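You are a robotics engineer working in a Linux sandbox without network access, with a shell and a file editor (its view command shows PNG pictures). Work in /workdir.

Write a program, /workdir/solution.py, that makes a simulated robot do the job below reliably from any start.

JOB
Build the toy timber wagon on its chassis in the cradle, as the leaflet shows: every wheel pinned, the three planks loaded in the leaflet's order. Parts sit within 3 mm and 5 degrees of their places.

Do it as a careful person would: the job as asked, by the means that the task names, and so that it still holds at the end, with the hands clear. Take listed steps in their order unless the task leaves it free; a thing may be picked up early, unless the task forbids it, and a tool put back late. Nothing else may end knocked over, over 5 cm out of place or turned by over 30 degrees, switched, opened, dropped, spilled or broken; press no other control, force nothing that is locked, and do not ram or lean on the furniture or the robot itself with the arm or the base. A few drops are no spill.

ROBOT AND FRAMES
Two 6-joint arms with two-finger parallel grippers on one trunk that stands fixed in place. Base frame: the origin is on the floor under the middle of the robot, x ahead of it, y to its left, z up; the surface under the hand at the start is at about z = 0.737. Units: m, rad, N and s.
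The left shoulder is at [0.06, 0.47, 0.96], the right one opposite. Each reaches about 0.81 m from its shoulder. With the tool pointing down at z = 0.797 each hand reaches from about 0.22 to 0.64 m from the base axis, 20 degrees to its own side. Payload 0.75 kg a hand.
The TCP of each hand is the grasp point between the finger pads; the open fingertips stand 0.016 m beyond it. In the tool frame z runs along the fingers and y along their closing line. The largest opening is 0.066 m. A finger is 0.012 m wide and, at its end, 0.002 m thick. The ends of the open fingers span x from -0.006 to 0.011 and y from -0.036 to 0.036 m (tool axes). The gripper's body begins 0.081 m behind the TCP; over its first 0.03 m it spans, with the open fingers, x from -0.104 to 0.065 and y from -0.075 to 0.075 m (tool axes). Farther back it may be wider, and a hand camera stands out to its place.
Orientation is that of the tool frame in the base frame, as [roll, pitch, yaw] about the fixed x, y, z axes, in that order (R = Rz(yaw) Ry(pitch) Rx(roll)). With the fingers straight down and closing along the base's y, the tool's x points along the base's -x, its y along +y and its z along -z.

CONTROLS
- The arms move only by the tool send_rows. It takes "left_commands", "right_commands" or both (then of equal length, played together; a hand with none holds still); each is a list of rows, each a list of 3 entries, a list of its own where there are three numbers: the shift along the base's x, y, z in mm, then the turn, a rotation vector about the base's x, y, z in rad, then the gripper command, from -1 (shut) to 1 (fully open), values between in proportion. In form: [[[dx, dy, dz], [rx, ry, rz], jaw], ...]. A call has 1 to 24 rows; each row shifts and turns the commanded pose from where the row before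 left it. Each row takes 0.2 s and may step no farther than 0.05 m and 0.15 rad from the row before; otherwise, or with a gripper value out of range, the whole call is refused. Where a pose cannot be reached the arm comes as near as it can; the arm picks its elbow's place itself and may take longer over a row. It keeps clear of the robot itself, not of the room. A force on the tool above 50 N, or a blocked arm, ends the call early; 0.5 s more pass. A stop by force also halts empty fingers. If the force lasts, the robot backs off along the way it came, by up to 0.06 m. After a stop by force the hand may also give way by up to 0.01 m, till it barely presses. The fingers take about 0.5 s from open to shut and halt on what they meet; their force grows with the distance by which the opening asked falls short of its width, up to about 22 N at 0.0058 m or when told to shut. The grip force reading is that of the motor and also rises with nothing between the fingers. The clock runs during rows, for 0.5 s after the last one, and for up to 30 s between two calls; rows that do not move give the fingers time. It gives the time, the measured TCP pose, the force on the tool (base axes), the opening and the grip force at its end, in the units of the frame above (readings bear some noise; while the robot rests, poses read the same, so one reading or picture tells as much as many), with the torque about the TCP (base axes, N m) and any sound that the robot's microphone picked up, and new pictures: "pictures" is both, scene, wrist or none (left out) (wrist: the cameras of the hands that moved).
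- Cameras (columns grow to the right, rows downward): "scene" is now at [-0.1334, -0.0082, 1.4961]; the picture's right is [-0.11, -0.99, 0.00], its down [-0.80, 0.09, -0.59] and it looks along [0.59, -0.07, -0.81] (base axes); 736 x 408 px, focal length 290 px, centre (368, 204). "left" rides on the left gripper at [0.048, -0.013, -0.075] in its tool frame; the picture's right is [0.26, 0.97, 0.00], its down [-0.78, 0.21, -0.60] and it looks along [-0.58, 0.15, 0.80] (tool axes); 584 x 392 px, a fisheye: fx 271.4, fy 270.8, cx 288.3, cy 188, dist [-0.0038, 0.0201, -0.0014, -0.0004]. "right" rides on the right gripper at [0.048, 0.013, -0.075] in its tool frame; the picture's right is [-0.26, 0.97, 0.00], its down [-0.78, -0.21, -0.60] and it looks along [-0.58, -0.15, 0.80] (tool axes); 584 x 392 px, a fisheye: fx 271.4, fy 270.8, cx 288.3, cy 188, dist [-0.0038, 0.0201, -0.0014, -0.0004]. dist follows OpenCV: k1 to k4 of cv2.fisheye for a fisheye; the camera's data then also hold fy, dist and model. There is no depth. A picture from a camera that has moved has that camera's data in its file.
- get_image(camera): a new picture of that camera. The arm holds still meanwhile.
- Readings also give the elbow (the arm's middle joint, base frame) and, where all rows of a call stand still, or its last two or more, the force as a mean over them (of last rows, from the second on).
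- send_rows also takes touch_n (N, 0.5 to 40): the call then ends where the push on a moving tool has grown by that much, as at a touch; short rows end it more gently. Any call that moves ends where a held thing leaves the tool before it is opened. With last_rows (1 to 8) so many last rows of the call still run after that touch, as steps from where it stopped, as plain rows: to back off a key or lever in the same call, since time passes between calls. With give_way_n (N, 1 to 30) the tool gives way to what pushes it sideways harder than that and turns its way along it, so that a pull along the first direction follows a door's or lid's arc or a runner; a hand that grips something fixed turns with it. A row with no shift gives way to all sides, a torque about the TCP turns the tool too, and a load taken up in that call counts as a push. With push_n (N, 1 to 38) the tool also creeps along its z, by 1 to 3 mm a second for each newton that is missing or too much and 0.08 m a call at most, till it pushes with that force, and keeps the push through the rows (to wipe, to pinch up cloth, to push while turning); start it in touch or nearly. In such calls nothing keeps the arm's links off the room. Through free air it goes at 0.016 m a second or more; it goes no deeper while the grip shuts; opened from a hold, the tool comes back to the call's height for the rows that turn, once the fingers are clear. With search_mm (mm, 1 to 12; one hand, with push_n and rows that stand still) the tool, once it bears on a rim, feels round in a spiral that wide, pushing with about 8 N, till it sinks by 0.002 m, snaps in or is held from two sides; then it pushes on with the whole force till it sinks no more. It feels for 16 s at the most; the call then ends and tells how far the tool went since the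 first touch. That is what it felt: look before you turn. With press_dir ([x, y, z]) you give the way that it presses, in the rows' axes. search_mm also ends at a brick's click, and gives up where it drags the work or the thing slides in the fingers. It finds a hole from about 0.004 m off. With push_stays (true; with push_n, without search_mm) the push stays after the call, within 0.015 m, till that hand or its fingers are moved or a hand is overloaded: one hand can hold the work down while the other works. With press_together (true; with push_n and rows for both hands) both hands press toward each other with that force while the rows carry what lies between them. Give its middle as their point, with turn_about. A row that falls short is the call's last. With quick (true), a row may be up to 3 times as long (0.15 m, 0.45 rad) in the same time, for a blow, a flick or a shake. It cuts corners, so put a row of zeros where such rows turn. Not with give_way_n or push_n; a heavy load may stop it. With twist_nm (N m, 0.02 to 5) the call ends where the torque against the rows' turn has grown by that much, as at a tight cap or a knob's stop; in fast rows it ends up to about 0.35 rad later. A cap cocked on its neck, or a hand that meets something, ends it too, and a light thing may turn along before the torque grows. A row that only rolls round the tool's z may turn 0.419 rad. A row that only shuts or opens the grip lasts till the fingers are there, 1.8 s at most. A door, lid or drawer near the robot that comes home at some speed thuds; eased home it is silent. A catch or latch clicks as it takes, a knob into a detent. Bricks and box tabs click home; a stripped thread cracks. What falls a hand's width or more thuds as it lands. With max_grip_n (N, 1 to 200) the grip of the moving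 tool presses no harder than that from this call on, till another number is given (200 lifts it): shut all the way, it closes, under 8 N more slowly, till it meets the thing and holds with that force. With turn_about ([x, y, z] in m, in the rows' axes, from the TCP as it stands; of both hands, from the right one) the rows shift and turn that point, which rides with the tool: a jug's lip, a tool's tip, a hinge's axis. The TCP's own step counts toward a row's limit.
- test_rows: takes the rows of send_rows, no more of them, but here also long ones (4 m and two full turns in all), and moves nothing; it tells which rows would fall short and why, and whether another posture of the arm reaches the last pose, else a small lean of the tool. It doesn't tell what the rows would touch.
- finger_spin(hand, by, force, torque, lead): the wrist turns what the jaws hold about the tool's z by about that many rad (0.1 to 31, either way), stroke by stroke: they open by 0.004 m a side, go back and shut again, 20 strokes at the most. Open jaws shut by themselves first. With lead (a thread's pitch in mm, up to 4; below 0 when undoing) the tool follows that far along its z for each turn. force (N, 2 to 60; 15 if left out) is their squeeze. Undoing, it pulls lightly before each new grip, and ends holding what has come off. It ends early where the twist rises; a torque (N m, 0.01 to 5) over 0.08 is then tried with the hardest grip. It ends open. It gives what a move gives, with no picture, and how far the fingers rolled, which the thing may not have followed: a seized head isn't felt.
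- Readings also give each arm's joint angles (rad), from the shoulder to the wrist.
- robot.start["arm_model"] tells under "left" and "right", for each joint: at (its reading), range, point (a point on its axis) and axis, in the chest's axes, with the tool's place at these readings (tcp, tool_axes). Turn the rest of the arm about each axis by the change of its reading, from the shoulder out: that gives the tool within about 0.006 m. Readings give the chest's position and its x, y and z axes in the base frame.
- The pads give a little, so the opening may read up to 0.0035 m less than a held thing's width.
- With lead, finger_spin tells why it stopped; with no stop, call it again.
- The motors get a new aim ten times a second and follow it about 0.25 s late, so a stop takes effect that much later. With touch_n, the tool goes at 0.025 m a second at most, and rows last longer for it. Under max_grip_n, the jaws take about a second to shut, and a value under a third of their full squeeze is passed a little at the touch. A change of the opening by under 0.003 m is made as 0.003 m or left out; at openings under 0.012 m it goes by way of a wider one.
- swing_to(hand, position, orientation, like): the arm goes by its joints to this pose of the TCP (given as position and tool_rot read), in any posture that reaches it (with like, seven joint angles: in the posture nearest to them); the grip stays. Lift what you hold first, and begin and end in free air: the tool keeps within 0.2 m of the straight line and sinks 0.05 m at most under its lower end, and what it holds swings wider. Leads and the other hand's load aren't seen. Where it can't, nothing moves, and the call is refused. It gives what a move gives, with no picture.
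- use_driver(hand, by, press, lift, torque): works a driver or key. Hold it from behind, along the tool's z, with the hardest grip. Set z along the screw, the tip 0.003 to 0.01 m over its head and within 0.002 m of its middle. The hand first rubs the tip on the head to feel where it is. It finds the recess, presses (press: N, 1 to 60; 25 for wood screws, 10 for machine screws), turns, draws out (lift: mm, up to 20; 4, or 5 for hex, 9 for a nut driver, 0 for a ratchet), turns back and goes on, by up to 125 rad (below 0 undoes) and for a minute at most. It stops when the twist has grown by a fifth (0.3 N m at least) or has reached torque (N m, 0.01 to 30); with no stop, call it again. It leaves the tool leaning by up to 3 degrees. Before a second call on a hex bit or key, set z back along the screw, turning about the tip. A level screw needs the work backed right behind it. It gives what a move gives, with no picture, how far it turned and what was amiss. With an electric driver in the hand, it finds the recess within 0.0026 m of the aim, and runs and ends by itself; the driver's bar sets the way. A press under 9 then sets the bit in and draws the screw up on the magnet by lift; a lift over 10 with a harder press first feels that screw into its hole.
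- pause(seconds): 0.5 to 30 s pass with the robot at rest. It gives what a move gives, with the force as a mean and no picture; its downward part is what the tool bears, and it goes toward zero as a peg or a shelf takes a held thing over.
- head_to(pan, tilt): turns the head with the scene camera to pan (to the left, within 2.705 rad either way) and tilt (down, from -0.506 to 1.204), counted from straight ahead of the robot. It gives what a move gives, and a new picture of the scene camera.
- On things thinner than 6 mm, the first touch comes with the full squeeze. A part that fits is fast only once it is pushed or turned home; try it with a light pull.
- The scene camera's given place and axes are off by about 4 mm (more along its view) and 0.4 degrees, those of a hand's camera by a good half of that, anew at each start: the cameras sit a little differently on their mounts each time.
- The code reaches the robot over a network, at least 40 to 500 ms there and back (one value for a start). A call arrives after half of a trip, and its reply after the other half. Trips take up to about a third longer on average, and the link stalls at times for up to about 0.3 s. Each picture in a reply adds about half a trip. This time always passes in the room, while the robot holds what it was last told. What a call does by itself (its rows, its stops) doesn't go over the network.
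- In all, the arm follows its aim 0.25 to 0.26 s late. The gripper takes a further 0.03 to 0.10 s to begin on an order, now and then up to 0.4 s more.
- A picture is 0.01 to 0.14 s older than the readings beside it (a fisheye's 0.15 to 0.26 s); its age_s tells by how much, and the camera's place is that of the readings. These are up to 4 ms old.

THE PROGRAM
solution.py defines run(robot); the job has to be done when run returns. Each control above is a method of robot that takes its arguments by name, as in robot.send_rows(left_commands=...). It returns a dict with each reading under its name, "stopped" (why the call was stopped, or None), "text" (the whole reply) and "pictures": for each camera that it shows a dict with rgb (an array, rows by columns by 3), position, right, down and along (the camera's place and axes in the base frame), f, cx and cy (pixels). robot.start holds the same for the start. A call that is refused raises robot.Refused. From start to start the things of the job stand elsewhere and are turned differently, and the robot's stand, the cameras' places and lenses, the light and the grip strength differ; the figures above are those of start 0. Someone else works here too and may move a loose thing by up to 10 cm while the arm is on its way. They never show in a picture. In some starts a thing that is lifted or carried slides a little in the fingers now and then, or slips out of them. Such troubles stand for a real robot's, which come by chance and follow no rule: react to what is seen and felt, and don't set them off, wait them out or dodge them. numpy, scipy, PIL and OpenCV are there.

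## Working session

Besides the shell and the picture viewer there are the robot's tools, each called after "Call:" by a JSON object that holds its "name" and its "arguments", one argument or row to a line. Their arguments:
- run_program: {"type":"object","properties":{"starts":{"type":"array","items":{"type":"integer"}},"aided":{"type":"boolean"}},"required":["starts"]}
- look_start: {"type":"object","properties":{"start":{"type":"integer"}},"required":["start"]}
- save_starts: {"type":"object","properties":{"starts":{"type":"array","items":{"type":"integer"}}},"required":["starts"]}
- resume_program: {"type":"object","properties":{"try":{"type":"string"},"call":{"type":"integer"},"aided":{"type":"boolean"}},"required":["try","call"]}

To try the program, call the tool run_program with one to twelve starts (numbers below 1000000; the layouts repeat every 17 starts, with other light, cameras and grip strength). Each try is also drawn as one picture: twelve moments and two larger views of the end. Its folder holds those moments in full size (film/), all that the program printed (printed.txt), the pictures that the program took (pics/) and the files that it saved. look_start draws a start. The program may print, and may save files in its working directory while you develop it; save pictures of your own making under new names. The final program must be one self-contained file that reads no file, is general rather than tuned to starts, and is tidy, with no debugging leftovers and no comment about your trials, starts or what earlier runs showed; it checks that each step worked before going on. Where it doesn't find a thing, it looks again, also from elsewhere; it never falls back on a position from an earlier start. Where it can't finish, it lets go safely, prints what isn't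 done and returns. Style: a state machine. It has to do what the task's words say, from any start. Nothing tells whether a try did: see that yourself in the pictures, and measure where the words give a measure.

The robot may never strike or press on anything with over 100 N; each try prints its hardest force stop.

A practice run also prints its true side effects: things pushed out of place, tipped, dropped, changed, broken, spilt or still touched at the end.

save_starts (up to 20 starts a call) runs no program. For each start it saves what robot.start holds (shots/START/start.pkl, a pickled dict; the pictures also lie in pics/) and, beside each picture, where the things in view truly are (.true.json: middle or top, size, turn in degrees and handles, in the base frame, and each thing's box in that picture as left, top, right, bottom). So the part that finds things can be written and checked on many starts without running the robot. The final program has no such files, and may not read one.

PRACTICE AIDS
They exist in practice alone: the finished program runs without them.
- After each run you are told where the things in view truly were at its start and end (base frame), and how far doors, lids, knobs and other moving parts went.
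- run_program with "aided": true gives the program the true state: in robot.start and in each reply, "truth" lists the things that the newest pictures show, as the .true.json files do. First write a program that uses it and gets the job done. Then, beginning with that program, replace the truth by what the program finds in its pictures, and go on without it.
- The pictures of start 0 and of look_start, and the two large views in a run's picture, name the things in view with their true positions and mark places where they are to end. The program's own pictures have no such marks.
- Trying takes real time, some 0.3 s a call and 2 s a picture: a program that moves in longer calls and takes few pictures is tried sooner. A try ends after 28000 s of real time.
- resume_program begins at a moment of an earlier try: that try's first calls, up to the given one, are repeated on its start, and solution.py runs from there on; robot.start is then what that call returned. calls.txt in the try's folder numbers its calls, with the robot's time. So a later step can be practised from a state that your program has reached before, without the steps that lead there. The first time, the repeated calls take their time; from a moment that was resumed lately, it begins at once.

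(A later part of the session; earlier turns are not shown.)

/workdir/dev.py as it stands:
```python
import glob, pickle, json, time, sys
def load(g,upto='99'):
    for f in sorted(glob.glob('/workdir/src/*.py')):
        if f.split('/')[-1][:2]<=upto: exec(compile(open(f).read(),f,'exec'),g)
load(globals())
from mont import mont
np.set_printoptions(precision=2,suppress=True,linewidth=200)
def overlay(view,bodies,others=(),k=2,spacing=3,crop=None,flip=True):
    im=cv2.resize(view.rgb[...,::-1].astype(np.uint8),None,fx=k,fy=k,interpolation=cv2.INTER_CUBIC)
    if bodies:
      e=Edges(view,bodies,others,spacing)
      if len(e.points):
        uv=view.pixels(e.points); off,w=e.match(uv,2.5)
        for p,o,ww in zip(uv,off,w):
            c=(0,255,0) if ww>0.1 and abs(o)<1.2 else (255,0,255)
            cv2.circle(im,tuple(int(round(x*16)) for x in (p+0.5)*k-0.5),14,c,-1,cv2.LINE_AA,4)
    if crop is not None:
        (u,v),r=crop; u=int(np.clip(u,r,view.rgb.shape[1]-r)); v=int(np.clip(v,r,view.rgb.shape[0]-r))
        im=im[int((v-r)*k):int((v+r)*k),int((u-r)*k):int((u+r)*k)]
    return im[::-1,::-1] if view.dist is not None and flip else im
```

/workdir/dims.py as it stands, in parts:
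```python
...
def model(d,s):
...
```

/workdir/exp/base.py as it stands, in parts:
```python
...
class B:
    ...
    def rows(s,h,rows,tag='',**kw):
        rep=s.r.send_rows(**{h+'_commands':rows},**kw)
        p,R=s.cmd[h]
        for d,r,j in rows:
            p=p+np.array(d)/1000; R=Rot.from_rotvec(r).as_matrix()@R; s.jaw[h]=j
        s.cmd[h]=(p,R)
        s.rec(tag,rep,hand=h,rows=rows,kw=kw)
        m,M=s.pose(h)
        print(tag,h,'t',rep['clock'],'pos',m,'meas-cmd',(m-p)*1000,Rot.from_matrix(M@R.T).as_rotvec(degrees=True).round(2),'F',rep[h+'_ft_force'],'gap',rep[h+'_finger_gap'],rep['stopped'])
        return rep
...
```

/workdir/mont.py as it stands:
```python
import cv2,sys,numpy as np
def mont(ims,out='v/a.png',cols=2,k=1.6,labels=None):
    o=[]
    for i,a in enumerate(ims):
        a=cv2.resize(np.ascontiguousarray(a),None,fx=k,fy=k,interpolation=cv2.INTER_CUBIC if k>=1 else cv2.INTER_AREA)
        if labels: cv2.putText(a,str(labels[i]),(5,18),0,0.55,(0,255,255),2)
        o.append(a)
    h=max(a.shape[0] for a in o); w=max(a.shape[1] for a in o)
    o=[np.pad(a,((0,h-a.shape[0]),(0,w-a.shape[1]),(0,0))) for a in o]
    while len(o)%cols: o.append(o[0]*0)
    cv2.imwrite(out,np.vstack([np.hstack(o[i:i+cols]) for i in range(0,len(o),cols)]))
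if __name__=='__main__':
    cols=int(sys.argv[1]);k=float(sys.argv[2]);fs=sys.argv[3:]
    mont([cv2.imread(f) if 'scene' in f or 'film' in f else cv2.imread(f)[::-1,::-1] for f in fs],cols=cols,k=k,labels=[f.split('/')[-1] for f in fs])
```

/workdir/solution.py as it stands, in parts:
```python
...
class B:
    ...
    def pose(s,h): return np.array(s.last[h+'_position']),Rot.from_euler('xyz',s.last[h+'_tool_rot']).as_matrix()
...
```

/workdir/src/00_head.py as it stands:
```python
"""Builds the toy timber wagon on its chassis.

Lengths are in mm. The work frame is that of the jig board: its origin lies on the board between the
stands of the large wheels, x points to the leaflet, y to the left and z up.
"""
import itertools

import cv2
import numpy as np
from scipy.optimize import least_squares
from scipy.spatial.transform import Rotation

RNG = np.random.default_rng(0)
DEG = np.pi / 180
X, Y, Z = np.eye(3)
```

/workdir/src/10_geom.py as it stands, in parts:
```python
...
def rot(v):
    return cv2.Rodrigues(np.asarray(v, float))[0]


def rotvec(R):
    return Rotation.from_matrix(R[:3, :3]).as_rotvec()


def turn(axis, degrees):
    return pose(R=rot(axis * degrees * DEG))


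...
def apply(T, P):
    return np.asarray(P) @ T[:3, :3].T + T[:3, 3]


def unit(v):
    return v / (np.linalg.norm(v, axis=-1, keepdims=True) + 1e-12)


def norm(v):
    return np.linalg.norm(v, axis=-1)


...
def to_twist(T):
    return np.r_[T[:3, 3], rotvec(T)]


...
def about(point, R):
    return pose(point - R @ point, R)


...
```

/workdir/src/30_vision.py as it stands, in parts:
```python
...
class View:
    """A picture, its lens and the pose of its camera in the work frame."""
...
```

View /workdir/v/a.png

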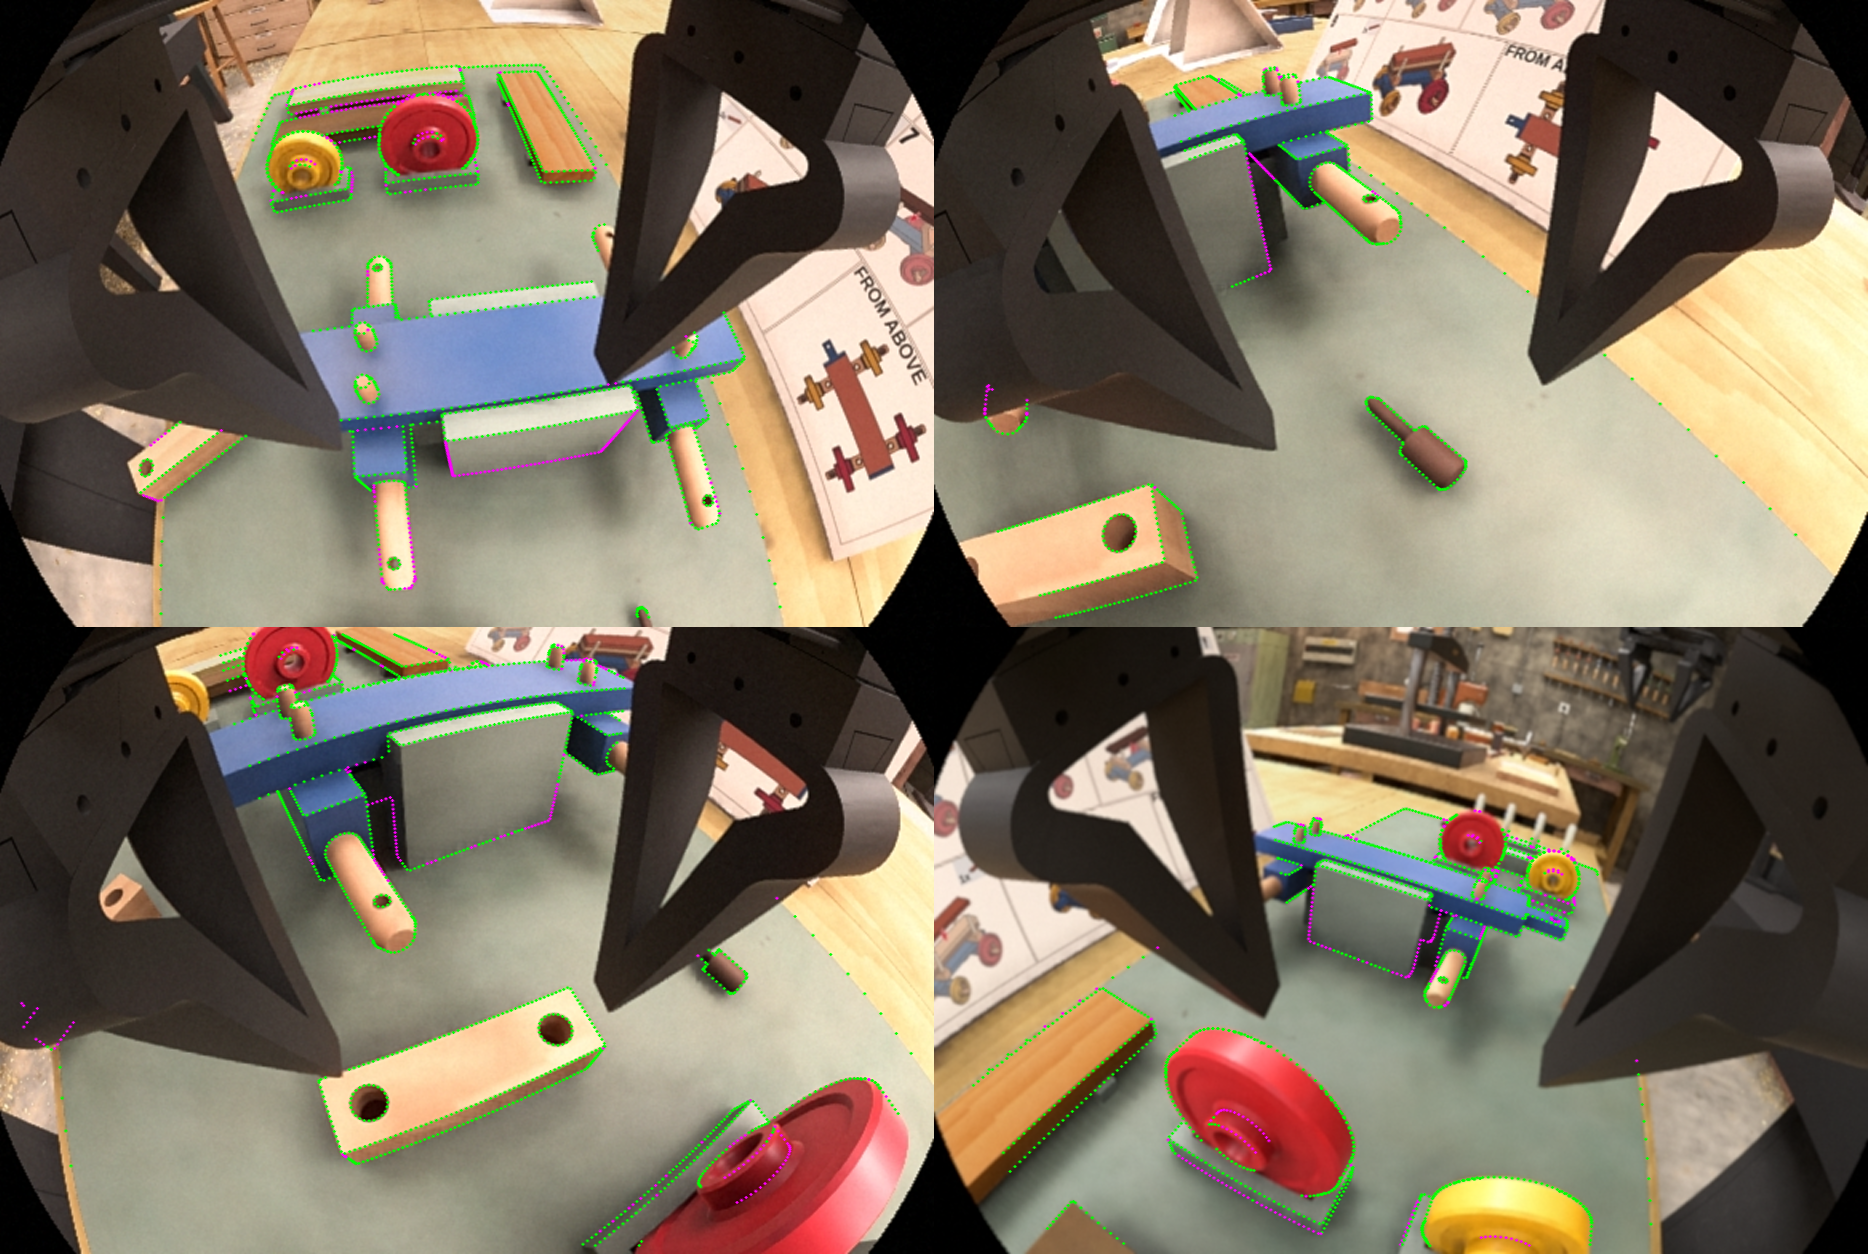

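```bash
cd /workdir
cat > t2.py <<'E'
from dims import *
L=pickle.load(open('data/tour14.pkl','rb')); am=L[0]['rep']['arm_model']
I=[0,1,3,4,5,6]
def fk(h,q):
    m=am[h]; T=np.eye(4)
    for i,a in zip(I,q): T=T@about(np.array(m['point'][i])*1000,rot(unit(np.array(m['axis'][i]))*(a-m['at'][i])))
    return pose((0,0,960))@T@pose(np.array(m['tcp'])*1000,Rotation.from_matrix(np.array(m['tool_axes']).T).as_matrix())
rd=lambda r,h:pose(np.array(r[h+'_position'])*1000,Rotation.from_euler('xyz',r[h+'_tool_rot']).as_matrix())
for h in am: print(h,'\n',fk(h,np.zeros(6))[:3], fk(h,[0,0,np.pi/2,0,0,0])[:3,3])
E=[]
for e in L:
    h=e.get('hand')
    if h: E.append(to_twist(inv(rd(e['rep'],h))@fk(h,np.array(e['rep'][h+'_joint angles'])[I]))*[1,1,1,57,57,57])
print(np.mean(E,0),np.std(E,0)); print({tuple(e['rep']['chest position']) for e in L})
d,VV=pickle.load(open('data/dims.pkl','rb'))
B=pose((480.5,-44,745))@turn(Z,-3.3)
for e in L:
    for h,p in e['rep'].get('pictures',{}).items():
        if h=='scene' or e['tag']=='jaw': continue
        told=View(p).told
        for t,P,hh in VV:
            if np.allclose(t,told):
                r=rd(e['rep'],h); true=B@P@inv(told)@r; q=np.array(e['rep'][h+'_joint angles'])[I]
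                f=least_squares(lambda x:to_twist(inv(true)@fk(h,q+x))*[1,1,1,200,200,200],np.zeros(6))
                print(h,q,'dq',f.x/DEG,'dp',true[:3,3]-r[:3,3],'drot',rotvec(inv(r)@true)/DEG, (inv(r)@told)[:3,3])
E
python3 t2.py
```

```text
left 
 [[   1.      0.     -0.    119.43]
 [  -0.      1.      0.    469.97]
 [   0.     -0.      1.   1759.75]] [ 619.35  469.96 1260.1 ]
right 
 [[   1.     -0.     -0.    119.52]
 [   0.      1.     -0.   -469.96]
 [   0.      0.      1.   1759.72]] [ 619.31 -469.96 1259.99]
[ 0.09  0.18  0.06 -0.    0.   -0.01] [0.3  0.2  0.31 0.05 0.06 0.03]
{(-0.0001, 0.0001, 0.96)}
right [0.73 0.22 1.5  0.   1.45 0.72] dq [ 1.73  0.91 -1.43 -4.46  1.18 -4.92] dp [ 3.49 -0.43  1.19] drot [ 3.82 -2.34 -7.15] [ 48.04  13.28 -74.2 ]
left [1.06 0.29 1.18 0.   1.7  1.05] dq [-2.02 -0.17  0.4   3.82  0.33  0.48] dp [0.59 3.26 0.03] drot [ 1.43  3.54 -2.05] [ 47.07 -12.1  -76.41]
right [ 0.79  1.03  0.3  -0.    1.84  0.75] dq [ 1.49  4.02 -5.79 -4.54  4.24 -5.48] dp [ -3.39  -2.68 -10.07] drot [ 4.93 -0.9  -5.57] [ 48.12  13.51 -74.23]
right [ 0.87  0.85  0.87 -0.01  1.43  0.88] dq [ 1.44  1.08 -2.55 -4.38  1.48 -5.28] dp [3.58 2.32 3.44] drot [ 2.91 -3.2  -7.14] [ 47.83  13.65 -74.34]
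right [ 0.8   1.16  0.24 -0.09  1.65  0.79] dq [ 1.42  3.57 -6.55 -4.32  4.08 -5.69] dp [-3.24 -2.1  -2.56] drot [ 3.86 -1.97 -6.35] [ 48.11  13.03 -74.22]
right [ 0.73  0.95  0.63  0.04  1.61 -0.78] dq [ 1.29  1.89 -3.67 -4.12  2.68 -5.31] dp [ 1.39 -0.28  0.06] drot [ 2.14  3.75 -6.38] [ 47.92  13.27 -74.04]
right [ 0.69  0.5   1.58  0.35  0.84 -1.03] dq [ 1.26  0.53 -1.02 -4.51  0.92 -4.92] dp [-1.23  0.08 -2.74] drot [ 0.73  3.04 -9.17] [ 48.2   13.4  -74.17]
right [ 0.54  0.81  1.03  0.33  1.12 -1.09] dq [ 1.34  0.65 -1.42 -4.34  1.02 -4.93] dp [-0.83  0.77 -3.58] drot [ 0.88  3.55 -8.29] [ 48.18  13.25 -73.93]
right [ 0.9   0.56  1.54 -0.39  0.9   1.11] dq [ 1.5   0.63 -0.93 -4.36  1.23 -5.08] dp [1.29 4.24 3.2 ] drot [ 1.91 -2.75 -9.16] [ 47.81  13.04 -74.42]
right [0.65 0.32 1.88 0.01 0.94 0.65] dq [ 1.61  0.43 -0.85 -4.63  1.06 -4.68] dp [ 2.52 -0.29  1.43] drot [ 3.33 -1.74 -8.96] [ 48.15  13.54 -74.03]
right [ 0.42  0.31  1.86  0.44  0.88 -1.36] dq [ 1.41  0.37 -0.83 -4.32  0.66 -4.81] dp [-1.9  -0.74 -2.78] drot [-0.2   3.33 -9.06] [ 48.32  13.45 -74.57]
right [ 0.39  0.25  1.89 -0.03  1.02  0.39] dq [ 1.71  0.28 -0.83 -4.37  0.85 -4.82] dp [ 2.57 -0.9   2.31] drot [ 3.73 -0.96 -8.77] [ 48.45  13.36 -74.22]
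right [ 0.5   0.83  1.18  0.12  1.   -0.59] dq [ 1.43  0.36 -0.97 -4.4   0.84 -4.9 ] dp [-0.38  0.76 -0.54] drot [ 2.59  2.41 -8.73] [ 48.41  13.3  -73.92]
right [ 0.68  0.68  1.45  0.    1.02 -0.38] dq [ 1.42  0.52 -1.12 -4.33  0.98 -5.01] dp [2.16 0.44 0.87] drot [ 3.22  1.93 -8.67] [ 48.36  13.25 -74.26]
left [ 0.51  0.37  1.64 -0.01  1.14  0.5 ] dq [-1.76  0.52 -0.67  3.92  0.8   0.7 ] dp [ 1.37  0.64 -0.59] drot [ 2.91  2.3  -4.08] [ 47.   -12.04 -75.97]
left [ 0.5   0.8   0.88 -0.    1.47  0.5 ] dq [-1.65  0.84 -1.4   4.07  1.26  0.83] dp [ 1.59  1.94 -0.41] drot [ 3.2   2.48 -2.91] [ 46.98 -11.85 -75.92]
left [ 0.55  0.53  1.53  0.39  0.98 -1.25] dq [-1.59  0.37 -0.41  4.4   1.12  0.71] dp [ 2.87 -0.65  3.63] drot [ 1.55 -3.27 -4.52] [ 46.84 -11.95 -76.28]
left [ 0.78  1.1   0.32  0.15  1.59 -0.84] dq [-1.49 -0.52  1.42  4.26 -0.01  1.01] dp [-0.82  2.51  0.95] drot [ 3.15 -2.69 -2.54] [ 47.04 -11.95 -76.25]
left [ 1.11  0.86  1.06 -0.05  1.07  0.15] dq [-1.6   0.18 -0.27  4.14  0.63  0.88] dp [ 2.78  2.81 -0.93] drot [ 3.17  1.02 -4.4 ] [ 46.99 -11.9  -76.35]
```

```bash
cd /workdir; cat > src/40_kin.py <<'E'


# ---------------------------------------------------------------- the arms' kinematics

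JOINTS = [0, 1, 3, 4, 5, 6]


def spin(axis, a):
    """Rotations about the y (1) or z (2) axis by an array of angles."""
    i, j = (axis + 1) % 3, (axis + 2) % 3
    R = np.zeros(np.shape(a) + (3, 3))
    R[..., axis, axis] = 1
    R[..., i, i] = R[..., j, j] = np.cos(a)
    R[..., j, i], R[..., i, j] = np.sin(a), -np.sin(a)
    return R


class Chain:
    """Waist, shoulder, elbow and a ball wrist. With all angles zero the arm points straight up."""
    AXES = (2, 1, 1, 2, 1, 2)

    def __init__(self, model, chest):
        T, points, axes = pose(np.array(chest) * 1000), [], []
        for j in JOINTS:
            point, axis = np.array(model["point"][j]) * 1000, unit(np.array(model["axis"][j]))
            points.append(apply(T, point))
            axes.append(T[:3, :3] @ axis)
            T = T @ about(point, rot(-axis * model["at"][j]))
        self.signs = np.array([np.sign(axis[i]) for axis, i in zip(axes, self.AXES)])
        self.low, self.high = np.sort(np.array(model["range"])[JOINTS] * self.signs[:, None]).T
        self.shoulder, self.upper = points[1], (points[2] - points[1]) * (1, 0, 1)
        self.fore = norm(points[4] - points[2])
        self.hand = norm(apply(T, np.array(model["tcp"]) * 1000) - points[4])

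    def links(self, q):
        """The rotation after each joint, and the places of the elbow, the wrist and the TCP."""
        R = list(itertools.accumulate((spin(axis, q[..., j]) for j, axis in enumerate(self.AXES)), np.matmul))
        elbow = self.shoulder + R[1] @ self.upper
        wrist = elbow + R[2][..., 2] * self.fore
        return R, elbow, wrist, wrist + R[5][..., 2] * self.hand

    def forward(self, q):
        R, _, _, tcp = self.links(q)
        T = np.zeros(q.shape[:-1] + (4, 4))
        T[..., :3, :3], T[..., :3, 3], T[..., 3, 3] = R[5], tcp, 1
        return T

    def jacobian(self, q):
        R, elbow, wrist, tcp = self.links(q)
        axes = np.array([r[:, i] for r, i in zip(R, self.AXES)])
        pivots = np.array([self.shoulder, self.shoulder, elbow, wrist, wrist, wrist])
        return np.vstack([np.cross(axes, tcp - pivots).T, axes.T])

    def inverse(self, T):
        """Joint angles for tool poses, elbow up and wrist bent forward, and the reach left to spare."""
        to = T[..., :3, 3] - T[..., :3, 2] * self.hand - self.shoulder
        upper, far = norm(self.upper), norm(to)
        crank = np.arctan2(self.upper[0], self.upper[2])
        bend = np.arccos(np.clip((far ** 2 - upper ** 2 - self.fore ** 2) / (2 * upper * self.fore), -1, 1))
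        lean = np.arccos(to[..., 2] / far) - np.arctan2(self.fore * np.sin(bend), upper + self.fore * np.cos(bend))
        waist = np.arctan2(to[..., 1], to[..., 0])
        W = np.swapaxes(spin(2, waist) @ spin(1, lean + bend), -1, -2) @ T[..., :3, :3]
        q = np.stack([waist, lean - crank, bend + crank, np.arctan2(W[..., 1, 2], W[..., 0, 2]),
                      np.arccos(np.clip(W[..., 2, 2], -1, 1)), np.arctan2(W[..., 2, 1], -W[..., 2, 0])], -1)
        return q, upper + self.fore - far

    def read(self, reply, side):
        """The joint angles of a reply, sharpened by the TCP's position, which is given more finely."""
        q = np.array(reply[side + "_joint angles"])[JOINTS] * self.signs
        T = self.forward(q)
        R = Rotation.from_euler("xyz", reply[side + "_tool_rot"]).as_matrix()
        miss = np.r_[np.array(reply[side + "_position"]) * 1000 - T[:3, 3], rotvec(R @ T[:3, :3].T)]
        weight = np.array([1e-2, 1e-2, 1e-2, 1, 1, 1])
        J = self.jacobian(q) * weight[:, None]
        return q + np.linalg.solve(J.T @ J + np.eye(6), J.T @ (miss * weight))
E
cat > exp/e2.py <<'E'
import pickle
DOWN=np.diag([-1.,1,-1,1])
def tool(p,az,tilt,roll=0): return pose(p)@turn(Z,az)@turn(Y,-tilt)@DOWN@turn(Z,roll)
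class E:
    def __init__(s,robot):
        s.r=robot; s.last=robot.start; s.jaw={'left':1,'right':1}
        s.ch={h:Chain(robot.start['arm_model'][h],robot.start['chest position']) for h in s.jaw}
        s.cmd={h:s.ch[h].read(s.last,h) for h in s.jaw}; s.log=[dict(tag='start',rep=robot.start)]
    def go(s,h,q,tag='',jaw=None,still=0,**kw):
        c=s.ch[h]; q0=s.cmd[h]
        if np.shape(q)==(4,4): q=c.inverse(q)[0]
        if jaw is not None: s.jaw[h]=jaw
        n=int(max(norm(c.forward(q)[:3,3]-c.forward(q0)[:3,3])/30,norm(q-q0)/0.08))+1
        Ts=c.forward(np.linspace(q0,q,n+1))
        rows=[[(b[:3,3]-a[:3,3]).tolist(),rotvec(b[:3,:3]@a[:3,:3].T).tolist(),s.jaw[h]] for a,b in zip(Ts,Ts[1:])]+[[[0,0,0],[0,0,0],s.jaw[h]]]*still
        while len(rows)>24: s.r.send_rows(**{h+'_commands':rows[:24]}); rows=rows[24:]
        s.last=s.r.send_rows(**{h+'_commands':rows},**kw); s.cmd[h]=q
        s.log.append(dict(tag=tag,hand=h,cmd=q,q=c.read(s.last,h),rep=s.last))
        if s.last['stopped']: print(tag,s.last['stopped'])
    def pic(s,h,tag):
        r=s.r.get_image(camera=h); s.log.append(dict(tag=tag,hand=h,cmd=s.cmd[h],q=s.ch[h].read(s.last,h),rep=dict(s.last,pictures=r['pictures'])))
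def run(robot):
    e=E(robot)
    try:
        T=robot.start['truth']; lw=np.array(sorted([t['centre'] for t in T if 'large' in t['name']],key=lambda p:p[1]))*1000
        y=unit(lw[1]-lw[0]); B=pose(lw.mean(0)-(0,0,37),np.array([[y[1],-y[0],0],y,Z]).T)
        e.go('left',tool((300,300,1000),-30,0))
        for h,T in (('right',tool(apply(B,(-110,-130,100)),30,10)),('right',tool(apply(B,(40,-70,130)),40,45)),('left',tool(apply(B,(-80,150,120)),-40,25))):
            if h=='left': e.go('right',tool((300,-300,1000),30,0))
            e.go(h,T,'arrive',pictures='wrist'); q0=e.cmd[h]
            e.go(h,q0,'still',still=4)
            st=np.array([1,1,1.5,2,2,2])*0.003
            for k in list(range(1,9))+list(range(7,-9,-1))+list(range(-7,5)):
                e.go(h,q0+k*st,'wave',**({'pictures':'wrist'} if k%4==0 else {}))
            for k in (-6,6,-6,10,-20,20): e.go(h,q0+k*st,'step')
        if B[0,3]<490:
            e.go('left',tool((330,60,1020),-90,53),jaw=1)
            for roll,jaw in ((0,1),(45,1),(90,1),(90,-0.6),(135,-0.6),(-45,-0.6),(-90,-0.6),(0,-0.6)):
                e.go('right',tool((330,-60,950),0,0,-roll),jaw=jaw,still=3); e.pic('left','grip')
            e.go('right',tool((330,-10,990),0,0,0),jaw=-0.6,still=3); e.pic('left','grip')
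            e.go('right',tool((330,10,990),90,45,0),jaw=-0.6,still=3); e.pic('left','grip')
    finally: pickle.dump(e.log,open('log.pkl','wb'))
E
cat src/00_head.py src/10_geom.py src/40_kin.py exp/e2.py > solution.py
```

```text
(no output)
```

Call:
{"name": "run_program", "arguments": {
  "starts": [14,9,11,12],
  "aided": true
}}

```text
start 14: the program ran to its end; ended at 218 s after 158 calls; force stops 0; side effects: none; picture: runs/005_start14/film.png
truly, at the start (base frame, m): small wheel middle [0.394, 0.161, 0.774], turned -3.0 degrees; linchpin middle [0.471, -0.281, 0.75], turned -19.0 degrees; small wheel middle [0.371, -0.238, 0.774], turned -3.0 degrees; linchpin middle [0.544, -0.183, 0.75], turned 6.0 degrees; large wheel middle [0.492, 0.156, 0.782], turned -169.0 degrees; linchpin middle [0.479, -0.412, 0.75], turned -10.0 degrees; large wheel middle [0.469, -0.244, 0.782], turned -169.0 degrees; wagon bolster middle [0.435, -0.167, 0.755], turned -11.0 degrees; wagon bolster middle [0.322, -0.044, 0.755], turned -150.0 degrees; wagon stake middle [0.349, -0.369, 0.785], turned -93.0 degrees; wagon stake middle [0.393, -0.372, 0.785], turned -93.0 degrees; wagon stake middle [0.437, -0.374, 0.785], turned -93.0 degrees; wagon stake middle [0.481, -0.377, 0.785], turned -93.0 degrees; dark toy plank middle [0.448, 0.241, 0.759], turned -93.0 degrees; pale toy plank middle [0.452, 0.317, 0.759], turned -93.0 degrees; reddish toy plank middle [0.6, 0.213, 0.759], turned -3.0 degrees
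truly, at the end (base frame, m): small wheel middle [0.395, 0.161, 0.774], turned -3.0 degrees; small wheel middle [0.371, -0.238, 0.774], turned -3.0 degrees; linchpin middle [0.544, -0.183, 0.75], turned 6.0 degrees; large wheel middle [0.492, 0.156, 0.782], turned -156.0 degrees; large wheel middle [0.469, -0.244, 0.782], turned -156.0 degrees; linchpin middle [0.517, -0.422, 0.75], turned 116.0 degrees; wagon bolster middle [0.435, -0.167, 0.755], turned -11.0 degrees; wagon bolster middle [0.322, -0.044, 0.755], turned -150.0 degrees; wagon stake middle [0.349, -0.369, 0.785], turned -93.0 degrees; wagon stake middle [0.393, -0.372, 0.785], turned -93.0 degrees; wagon stake middle [0.437, -0.374, 0.785], turned -93.0 degrees; wagon stake middle [0.481, -0.377, 0.785], turned -93.0 degrees; dark toy plank middle [0.448, 0.241, 0.759], turned -93.0 degrees; pale toy plank middle [0.452, 0.317, 0.759], turned -93.0 degrees; reddish toy plank middle [0.6, 0.213, 0.759], turned -3.0 degrees; wagon chassis middle [0.495, -0.045, 0.793], turned -94.0 degrees

start 9: the program ran to its end; ended at 131 s after 134 calls; force stops 0; side effects: wagon pin2 on the floor; picture: runs/005_start9/film.png
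truly, at the start (base frame, m): small wheel middle [0.363, 0.237, 0.779], turned 15.0 degrees; linchpin middle [0.398, -0.029, 0.755], turned -168.0 degrees; small wheel middle [0.463, -0.146, 0.779], turned 15.0 degrees; linchpin middle [0.666, -0.139, 0.755], turned -178.0 degrees; large wheel middle [0.456, 0.262, 0.787], turned -120.0 degrees; linchpin middle [0.369, -0.106, 0.755], turned 12.0 degrees; large wheel middle [0.557, -0.121, 0.787], turned -120.0 degrees; linchpin middle [0.664, -0.068, 0.755], turned 45.0 degrees; wagon bolster middle [0.334, 0.152, 0.76], turned 134.0 degrees; wagon bolster middle [0.469, -0.078, 0.76], turned 169.0 degrees; wagon stake middle [0.483, -0.275, 0.79], turned -75.0 degrees; wagon stake middle [0.525, -0.264, 0.79], turned -75.0 degrees; wagon stake middle [0.567, -0.253, 0.79], turned -75.0 degrees; wagon stake middle [0.609, -0.242, 0.79], turned -75.0 degrees; dark toy plank middle [0.388, 0.329, 0.764], turned -75.0 degrees; pale toy plank middle [0.369, 0.401, 0.764], turned -75.0 degrees
truly, at the end (base frame, m): small wheel middle [0.342, 0.218, 0.779], turned 14.0 degrees; linchpin middle [0.374, -0.048, 0.756], turned -169.0 degrees; small wheel middle [0.437, -0.166, 0.779], turned 14.0 degrees; linchpin middle [0.64, -0.162, 0.756], turned -179.0 degrees; large wheel middle [0.435, 0.242, 0.787], turned 2.0 degrees; large wheel middle [0.53, -0.143, 0.787], turned 2.0 degrees; linchpin middle [0.647, -0.084, 0.756], turned -136.0 degrees; wagon bolster middle [0.312, 0.134, 0.76], turned 133.0 degrees; wagon bolster middle [0.408, -0.122, 0.76], turned 166.0 degrees; wagon stake middle [0.454, -0.296, 0.79], turned -76.0 degrees; wagon stake middle [0.496, -0.285, 0.79], turned -76.0 degrees; wagon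 stake middle [0.538, -0.275, 0.79], turned -76.0 degrees; wagon stake middle [0.581, -0.265, 0.79], turned -76.0 degrees; dark toy plank middle [0.369, 0.31, 0.764], turned -76.0 degrees; pale toy plank middle [0.351, 0.383, 0.764], turned -76.0 degrees; reddish toy plank middle [0.521, 0.327, 0.764], turned 14.0 degrees

start 11: the program ran to its end; ended at 138 s after 134 calls; force stops 0; side effects: wagon wheel0 is still touched; picture: runs/005_start11/film.png
truly, at the start (base frame, m): small wheel middle [0.403, 0.15, 0.78], turned -171.0 degrees; linchpin middle [0.596, -0.335, 0.757], turned -175.0 degrees; small wheel middle [0.443, -0.245, 0.78], turned -171.0 degrees; linchpin middle [0.464, -0.447, 0.757], turned 78.0 degrees; large wheel middle [0.499, 0.16, 0.788], turned 6.0 degrees; linchpin middle [0.638, -0.268, 0.757], turned -135.0 degrees; large wheel middle [0.54, -0.235, 0.788], turned 6.0 degrees; linchpin middle [0.502, -0.422, 0.757], turned -69.0 degrees; wagon bolster middle [0.366, -0.255, 0.761], turned -93.0 degrees; wagon bolster middle [0.679, -0.217, 0.761], turned 112.0 degrees; wagon stake middle [0.442, -0.377, 0.791], turned -84.0 degrees; wagon stake middle [0.486, -0.373, 0.791], turned -84.0 degrees; wagon stake middle [0.529, -0.368, 0.791], turned -84.0 degrees; wagon stake middle [0.573, -0.364, 0.791], turned -84.0 degrees; dark toy plank middle [0.442, 0.237, 0.765], turned -84.0 degrees; pale toy plank middle [0.435, 0.312, 0.765], turned -84.0 degrees
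truly, at the end (base frame, m): small wheel middle [0.403, 0.151, 0.78], turned -13.0 degrees; linchpin middle [0.599, -0.334, 0.757], turned -175.0 degrees; small wheel middle [0.443, -0.245, 0.78], turned -24.0 degrees; linchpin middle [0.464, -0.443, 0.757], turned 78.0 degrees; large wheel middle [0.499, 0.16, 0.788], turned 5.0 degrees; linchpin middle [0.641, -0.265, 0.757], turned -135.0 degrees; large wheel middle [0.54, -0.235, 0.788], turned 5.0 degrees; linchpin middle [0.501, -0.418, 0.757], turned -69.0 degrees; wagon bolster middle [0.366, -0.255, 0.761], turned -93.0 degrees; wagon bolster middle [0.679, -0.217, 0.761], turned 112.0 degrees; wagon stake middle [0.442, -0.377, 0.791], turned -84.0 degrees; wagon stake middle [0.486, -0.373, 0.791], turned -84.0 degrees; dark toy plank middle [0.442, 0.237, 0.765], turned -84.0 degrees; pale toy plank middle [0.435, 0.312, 0.765], turned -84.0 degrees; reddish toy plank middle [0.596, 0.233, 0.765], turned 6.0 degrees; wagon chassis middle [0.534, -0.036, 0.799], turned -84.0 degrees

start 12: the program ran to its end; ended at 173 s after 134 calls; force stops 0; side effects: none; picture: runs/005_start12/film.png
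truly, at the start (base frame, m): small wheel middle [0.418, 0.246, 0.778], turned -171.0 degrees; linchpin middle [0.365, -0.1, 0.755], turned -5.0 degrees; small wheel middle [0.401, -0.141, 0.778], turned -171.0 degrees; linchpin middle [0.329, -0.193, 0.755], turned 95.0 degrees; large wheel middle [0.512, 0.242, 0.785], turned -3.0 degrees; linchpin middle [0.577, -0.318, 0.755], turned -45.0 degrees; large wheel middle [0.496, -0.145, 0.785], turned -3.0 degrees; linchpin middle [0.481, -0.342, 0.755], turned 56.0 degrees; wagon bolster middle [0.356, 0.138, 0.759], turned -56.0 degrees; wagon bolster middle [0.445, 0.194, 0.759], turned -174.0 degrees; wagon stake middle [0.381, -0.268, 0.788], turned -92.0 degrees; wagon stake middle [0.424, -0.27, 0.788], turned -92.0 degrees; wagon stake middle [0.466, -0.272, 0.788], turned -92.0 degrees; wagon stake middle [0.509, -0.273, 0.788], turned -92.0 degrees; dark toy plank middle [0.469, 0.325, 0.763], turned -92.0 degrees; pale toy plank middle [0.472, 0.398, 0.763], turned -92.0 degrees
truly, at the end (base frame, m): small wheel middle [0.418, 0.246, 0.778], turned -171.0 degrees; linchpin middle [0.365, -0.1, 0.755], turned -5.0 degrees; small wheel middle [0.401, -0.141, 0.778], turned -171.0 degrees; linchpin middle [0.329, -0.193, 0.755], turned 95.0 degrees; large wheel middle [0.512, 0.242, 0.785], turned -3.0 degrees; linchpin middle [0.577, -0.318, 0.755], turned -45.0 degrees; large wheel middle [0.496, -0.145, 0.785], turned -3.0 degrees; linchpin middle [0.481, -0.342, 0.755], turned 56.0 degrees; wagon bolster middle [0.356, 0.138, 0.759], turned -56.0 degrees; wagon bolster middle [0.445, 0.194, 0.759], turned -174.0 degrees; wagon stake middle [0.381, -0.268, 0.788], turned -92.0 degrees; wagon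 stake middle [0.424, -0.27, 0.788], turned -92.0 degrees; wagon stake middle [0.466, -0.272, 0.788], turned -92.0 degrees; wagon stake middle [0.509, -0.273, 0.788], turned -92.0 degrees; dark toy plank middle [0.469, 0.325, 0.763], turned -92.0 degrees; pale toy plank middle [0.472, 0.398, 0.763], turned -92.0 degrees
```

View /workdir/runs/005_start9/film.png

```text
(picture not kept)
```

```bash
cd /workdir; for s in 14 9 11 12; do cp runs/005_start$s/log.pkl data/wave$s.pkl; done; ls -la data; cat > t3.py <<'E'
from dims import *
def plot(series,w=400,h=170,title=''):
    im=np.full((h,w,3),255,np.uint8); lo=min(map(np.min,series)); hi=max(map(np.max,series))
    for y,c in zip(series,((0,0,255),(255,0,0),(0,150,0),(0,0,0))):
        pts=np.c_[np.linspace(5,w-5,len(y)),h-5-(np.array(y)-lo)/(hi-lo+1e-9)*(h-25)].astype(np.int32)
        cv2.polylines(im,[pts],False,c,1,cv2.LINE_AA)
        for p in pts: cv2.circle(im,tuple(map(int,p)),2,c,-1)
    cv2.putText(im,'%s [%.1f,%.1f]'%(title,lo,hi),(5,14),0,0.45,(0,0,0),1); return im
if __name__=='__main__':
  ims=[]
  for s in (14,9,11,12):
    L=pickle.load(open(f'data/wave{s}.pkl','rb'))
    for i,e in enumerate(L):
        if e['tag']=='arrive':
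            W=L[i:i+44]; c=np.array([w['cmd'] for w in W]); q=np.array([w['q'] for w in W]); d=(q-c)*1000
            print(s,e['hand'],c[0],'up',d[9].round(1),d[43].round(1),'down',d[25].round(1),d[42].round(1), 'Fmax',max(norm(np.array(w['rep'][e['hand']+'_ft_force'])) for w in W).round(1))
            if s==14 or (s==12 and len(ims)<24): ims+=[plot([(c[:,j]-c[0,j])*1000,(q[:,j]-c[0,j])*1000],320,title=f'{s} j{j}') for j in range(6)]
  mont(ims,cols=6,k=1)
E
python3 t3.py
```

```text
total 130772
drwxr-xr-x  2 agent agent     4096 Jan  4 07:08 .
drwxr-xr-x 10 agent agent     4096 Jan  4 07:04 ..
-rw-r--r--  1 agent agent     8968 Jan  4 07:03 dims.pkl
-rw-r--r--  1 agent agent 13748903 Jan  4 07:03 fit14.pkl
-rw-r--r--  1 agent agent 19244246 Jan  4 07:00 tour14.pkl
-rw-r--r--  1 agent agent 23481630 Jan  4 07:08 wave11.pkl
-rw-r--r--  1 agent agent 23492241 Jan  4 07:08 wave12.pkl
-rw-r--r--  1 agent agent 30421246 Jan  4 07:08 wave14.pkl
-rw-r--r--  1 agent agent 23489504 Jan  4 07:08 wave9.pkl
14 right [ 0.81  0.34  1.88 -0.07  0.76  0.33] up [-11.1 -21.4   7.6  12.9  -5.7 -18.1] [ -9.5 -24.4  14.6  -0.2 -14.2  -8. ] down [ -3.4  10.5  14.3  29.7   4.2 -24.4] [ -5.7  -0.1  23.5  36.9   5.  -31.9] Fmax 2.7
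14 right [ 0.65  0.5   1.71  0.24  0.15 -0.28] up [ -9.1 -10.6   5.8  72.5   4.2 -81.2] [ -5.6 -12.3   6.   52.   -5.  -55.4] down [  -5.2   19.8   17.2  206.    15.5 -212.5] [  -4.9   30.9    6.9  354.4   22.4 -352. ] Fmax 3.5
14 left [-0.82  0.39  1.78  0.1   0.54 -0.2 ] up [  4.8 -18.7   5.5 -50.2   7.3  44. ] [  0.  -21.2 -13.  -58.2   1.5  45.8] down [ 12.   14.3  16.9 -40.2   5.6  47.6] [ 13.4  18.2  21.6 -49.1   5.5  58.4] Fmax 12.1
9 right [ 0.82  0.65  1.33 -0.06  1.    0.33] up [ -9.6 -15.2  16.9  11.8 -11.7 -14.9] [ -8.3 -23.   24.3   8.4 -16.9 -15.7] down [ -1.5  14.5  25.6  24.6  -7.9 -16. ] [ -4.3  23.1  20.7  29.   -3.  -21.3] Fmax 3.0
9 right [ 0.78  0.88  0.98 -0.12  0.5   0.17] up [ -8.1  -5.3  10.4  27.7  -4.6 -30.7] [-36.8 -37.5  10.3  20.2 -32.5 -26.6] down [ -2.6  30.8  17.7  56.1   1.  -45.9] [ -4.6  28.2  23.8  68.3   0.9 -60.7] Fmax 14.6
9 left [-0.69  0.19  2.07 -0.01  0.44  0.01] up [  0.1 -17.4  -2.3 -39.1   9.7  36.4] [  4.  -31.1   9.5 -41.8   2.4  39.3] down [ 13.4   5.1  20.8 -41.9   0.9  50.7] [  8.6   6.8  18.6 -26.6   6.2  34.3] Fmax 2.4
11 right [ 0.69  0.43  1.71 -0.04  0.83  0.19] up [-12.7 -14.2  14.   13.6  -9.4 -23.6] [-10.5 -17.8  11.3   8.4  -3.5 -18.6] down [ -2.9  13.9  22.1  27.9  -0.9 -25.9] [ -2.4  18.7  22.   28.6  -2.1 -22.8] Fmax 2.7
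11 right [ 0.61  0.62  1.46  0.23  0.28 -0.29] up [-12.6  -4.1  12.4  64.6  -3.2 -67.9] [-19.9 -16.1   3.9  53.9 -12.5 -59.3] down [  -3.2   27.    20.5  110.5    6.  -112. ] [  -4.    28.8   12.8  157.    20.1 -156.4] Fmax 6.4
11 left [-0.81  0.42  1.7   0.08  0.59 -0.17] up [  7.1 -22.2   9.1 -48.5   2.3  43.1] [ -2.4 -32.1  -3.6 -55.7  -0.3  36.8] down [ 15.8   8.3  22.3 -42.9   9.8  56. ] [ 14.3   8.4  28.4 -53.    6.   66.5] Fmax 11.4
12 right [ 0.9   0.57  1.47 -0.08  0.94  0.42] up [ -8.9 -19.5  18.7   9.3 -12.2  -8.9] [ -8.8 -24.5  20.7   3.2 -15.5 -11.2] down [  0.1  14.2  21.3  21.9  -1.6 -10.7] [ -4.1  15.6  25.8  27.4  -3.  -17.4] Fmax 3.2
12 right [ 0.76  0.72  1.28 -0.13  0.36  0.17] up [-11.5 -11.6  18.7  51.2 -14.7 -61.1] [ -8.  -16.6  26.4  29.3 -18.9 -36.1] down [ -3.5  23.3  19.3  82.4   2.9 -81.5] [  -4.1   27.    13.7  119.5   10.1 -120.4] Fmax 4.8
12 left [-0.61  0.27  1.97 -0.08  0.47  0.15] up [  3.5 -12.6   2.7 -39.8   7.7  40.1] [  4.9 -17.7   1.5 -38.3   7.1  28.6] down [ 11.5  12.9  15.8 -46.5   6.   42.6] [  6.3  12.   18.9 -28.7   5.7  37.5] Fmax 2.6
```

View /workdir/v/a.png

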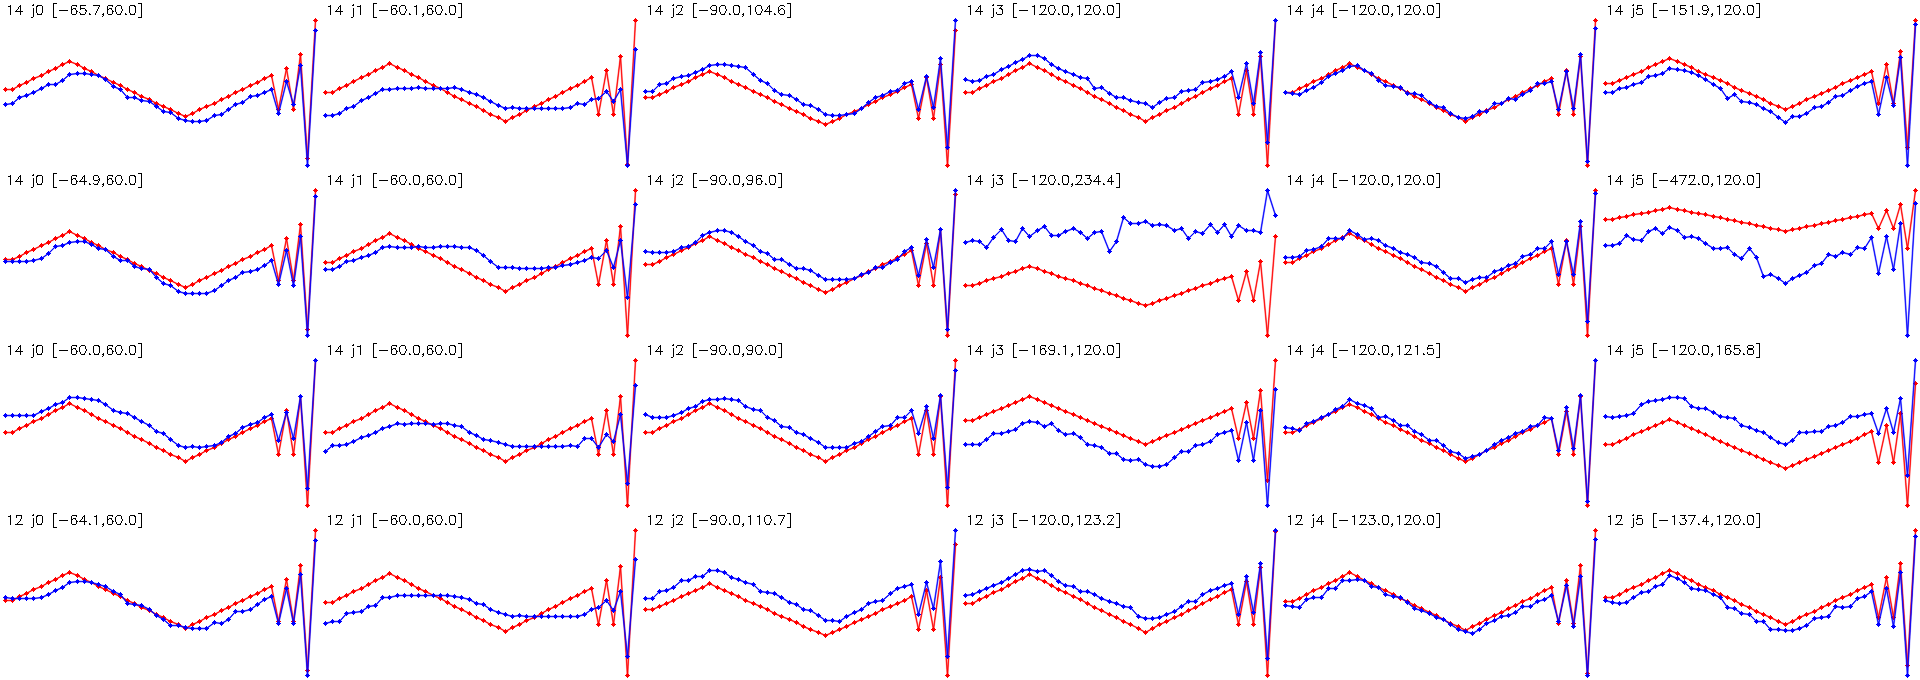

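```bash
cd /workdir; cat > t4.py <<'E'
from dims import *
for s in (9,11):
    L=pickle.load(open(f'data/wave{s}.pkl','rb')); last={}
    for i,e in enumerate(L):
        if not e['rep']['pictures']: continue
        for t in e['rep']['truth']:
            k=t['name']; c=np.array(t['centre']); S=last.setdefault(k,[])
            if not any(norm(c-x)<0.0025 for x in S):
                S.append(c)
                if i>0 and any(w in k for w in ('chassis','bolster','board','linch')): print(s,i,e['tag'],e['rep']['clock'],k,(c*1000),t['yaw'],e['rep'][e['hand']+'_ft_force'])
L=pickle.load(open(f'data/wave14.pkl','rb'))
G=[e for e in L if e['tag']=='grip']
mont([e['rep']['pictures']['left']['rgb'][::-1,::-1,::-1][:,100:480] for e in G],cols=5,k=1)
E
python3 t4.py
```

```text
9 2 arrive 5.9 wagon jig board [492.  66. 774.] -75.0 [-2.3, -1.8, 0.4]
9 7 wave 10.7 wagon bolster [465. -81. 760.] 168.0 [0.0, -0.6, 0.9]
9 11 wave 13.8 linchpin [394. -30. 756.] -168.0 [0.0, -0.9, 1.1]
9 11 wave 13.8 linchpin [265. -45.   4.] -118.0 [0.0, -0.9, 1.1]
9 11 wave 13.8 linchpin [667. -66. 756.] 45.0 [0.0, -0.9, 1.1]
9 11 wave 13.8 wagon bolster [ 434. -102.  760.] 167.0 [0.0, -0.9, 1.1]
9 46 arrive 47.1 linchpin [ 663. -139.  756.] -178.0 [-3.0, -3.4, 1.2]
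9 91 arrive 93.7 linchpin [374. -48. 756.] -169.0 [0.5, 0.1, 1.3]
9 91 arrive 93.7 linchpin [ 640. -162.  756.] -179.0 [0.5, 0.1, 1.3]
9 91 arrive 93.7 linchpin [647. -84. 756.] -136.0 [0.5, 0.1, 1.3]
9 91 arrive 93.7 wagon bolster [312. 134. 760.] 133.0 [0.5, 0.1, 1.3]
9 91 arrive 93.7 wagon bolster [ 408. -122.  760.] 166.0 [0.5, 0.1, 1.3]
9 91 arrive 93.7 wagon chassis [497.  53. 797.] -76.0 [0.5, 0.1, 1.3]
9 91 arrive 93.7 wagon jig board [469.  46. 774.] -76.0 [0.5, 0.1, 1.3]
11 7 wave 13.6 wagon jig board [505. -39. 776.] -84.0 [-0.9, -1.6, 1.1]
11 11 wave 16.9 wagon chassis [534. -36. 799.] -84.0 [0.2, 0.0, 1.0]
11 91 arrive 97.8 linchpin [ 641. -265.  757.] -135.0 [-1.8, 2.1, 0.5]
```

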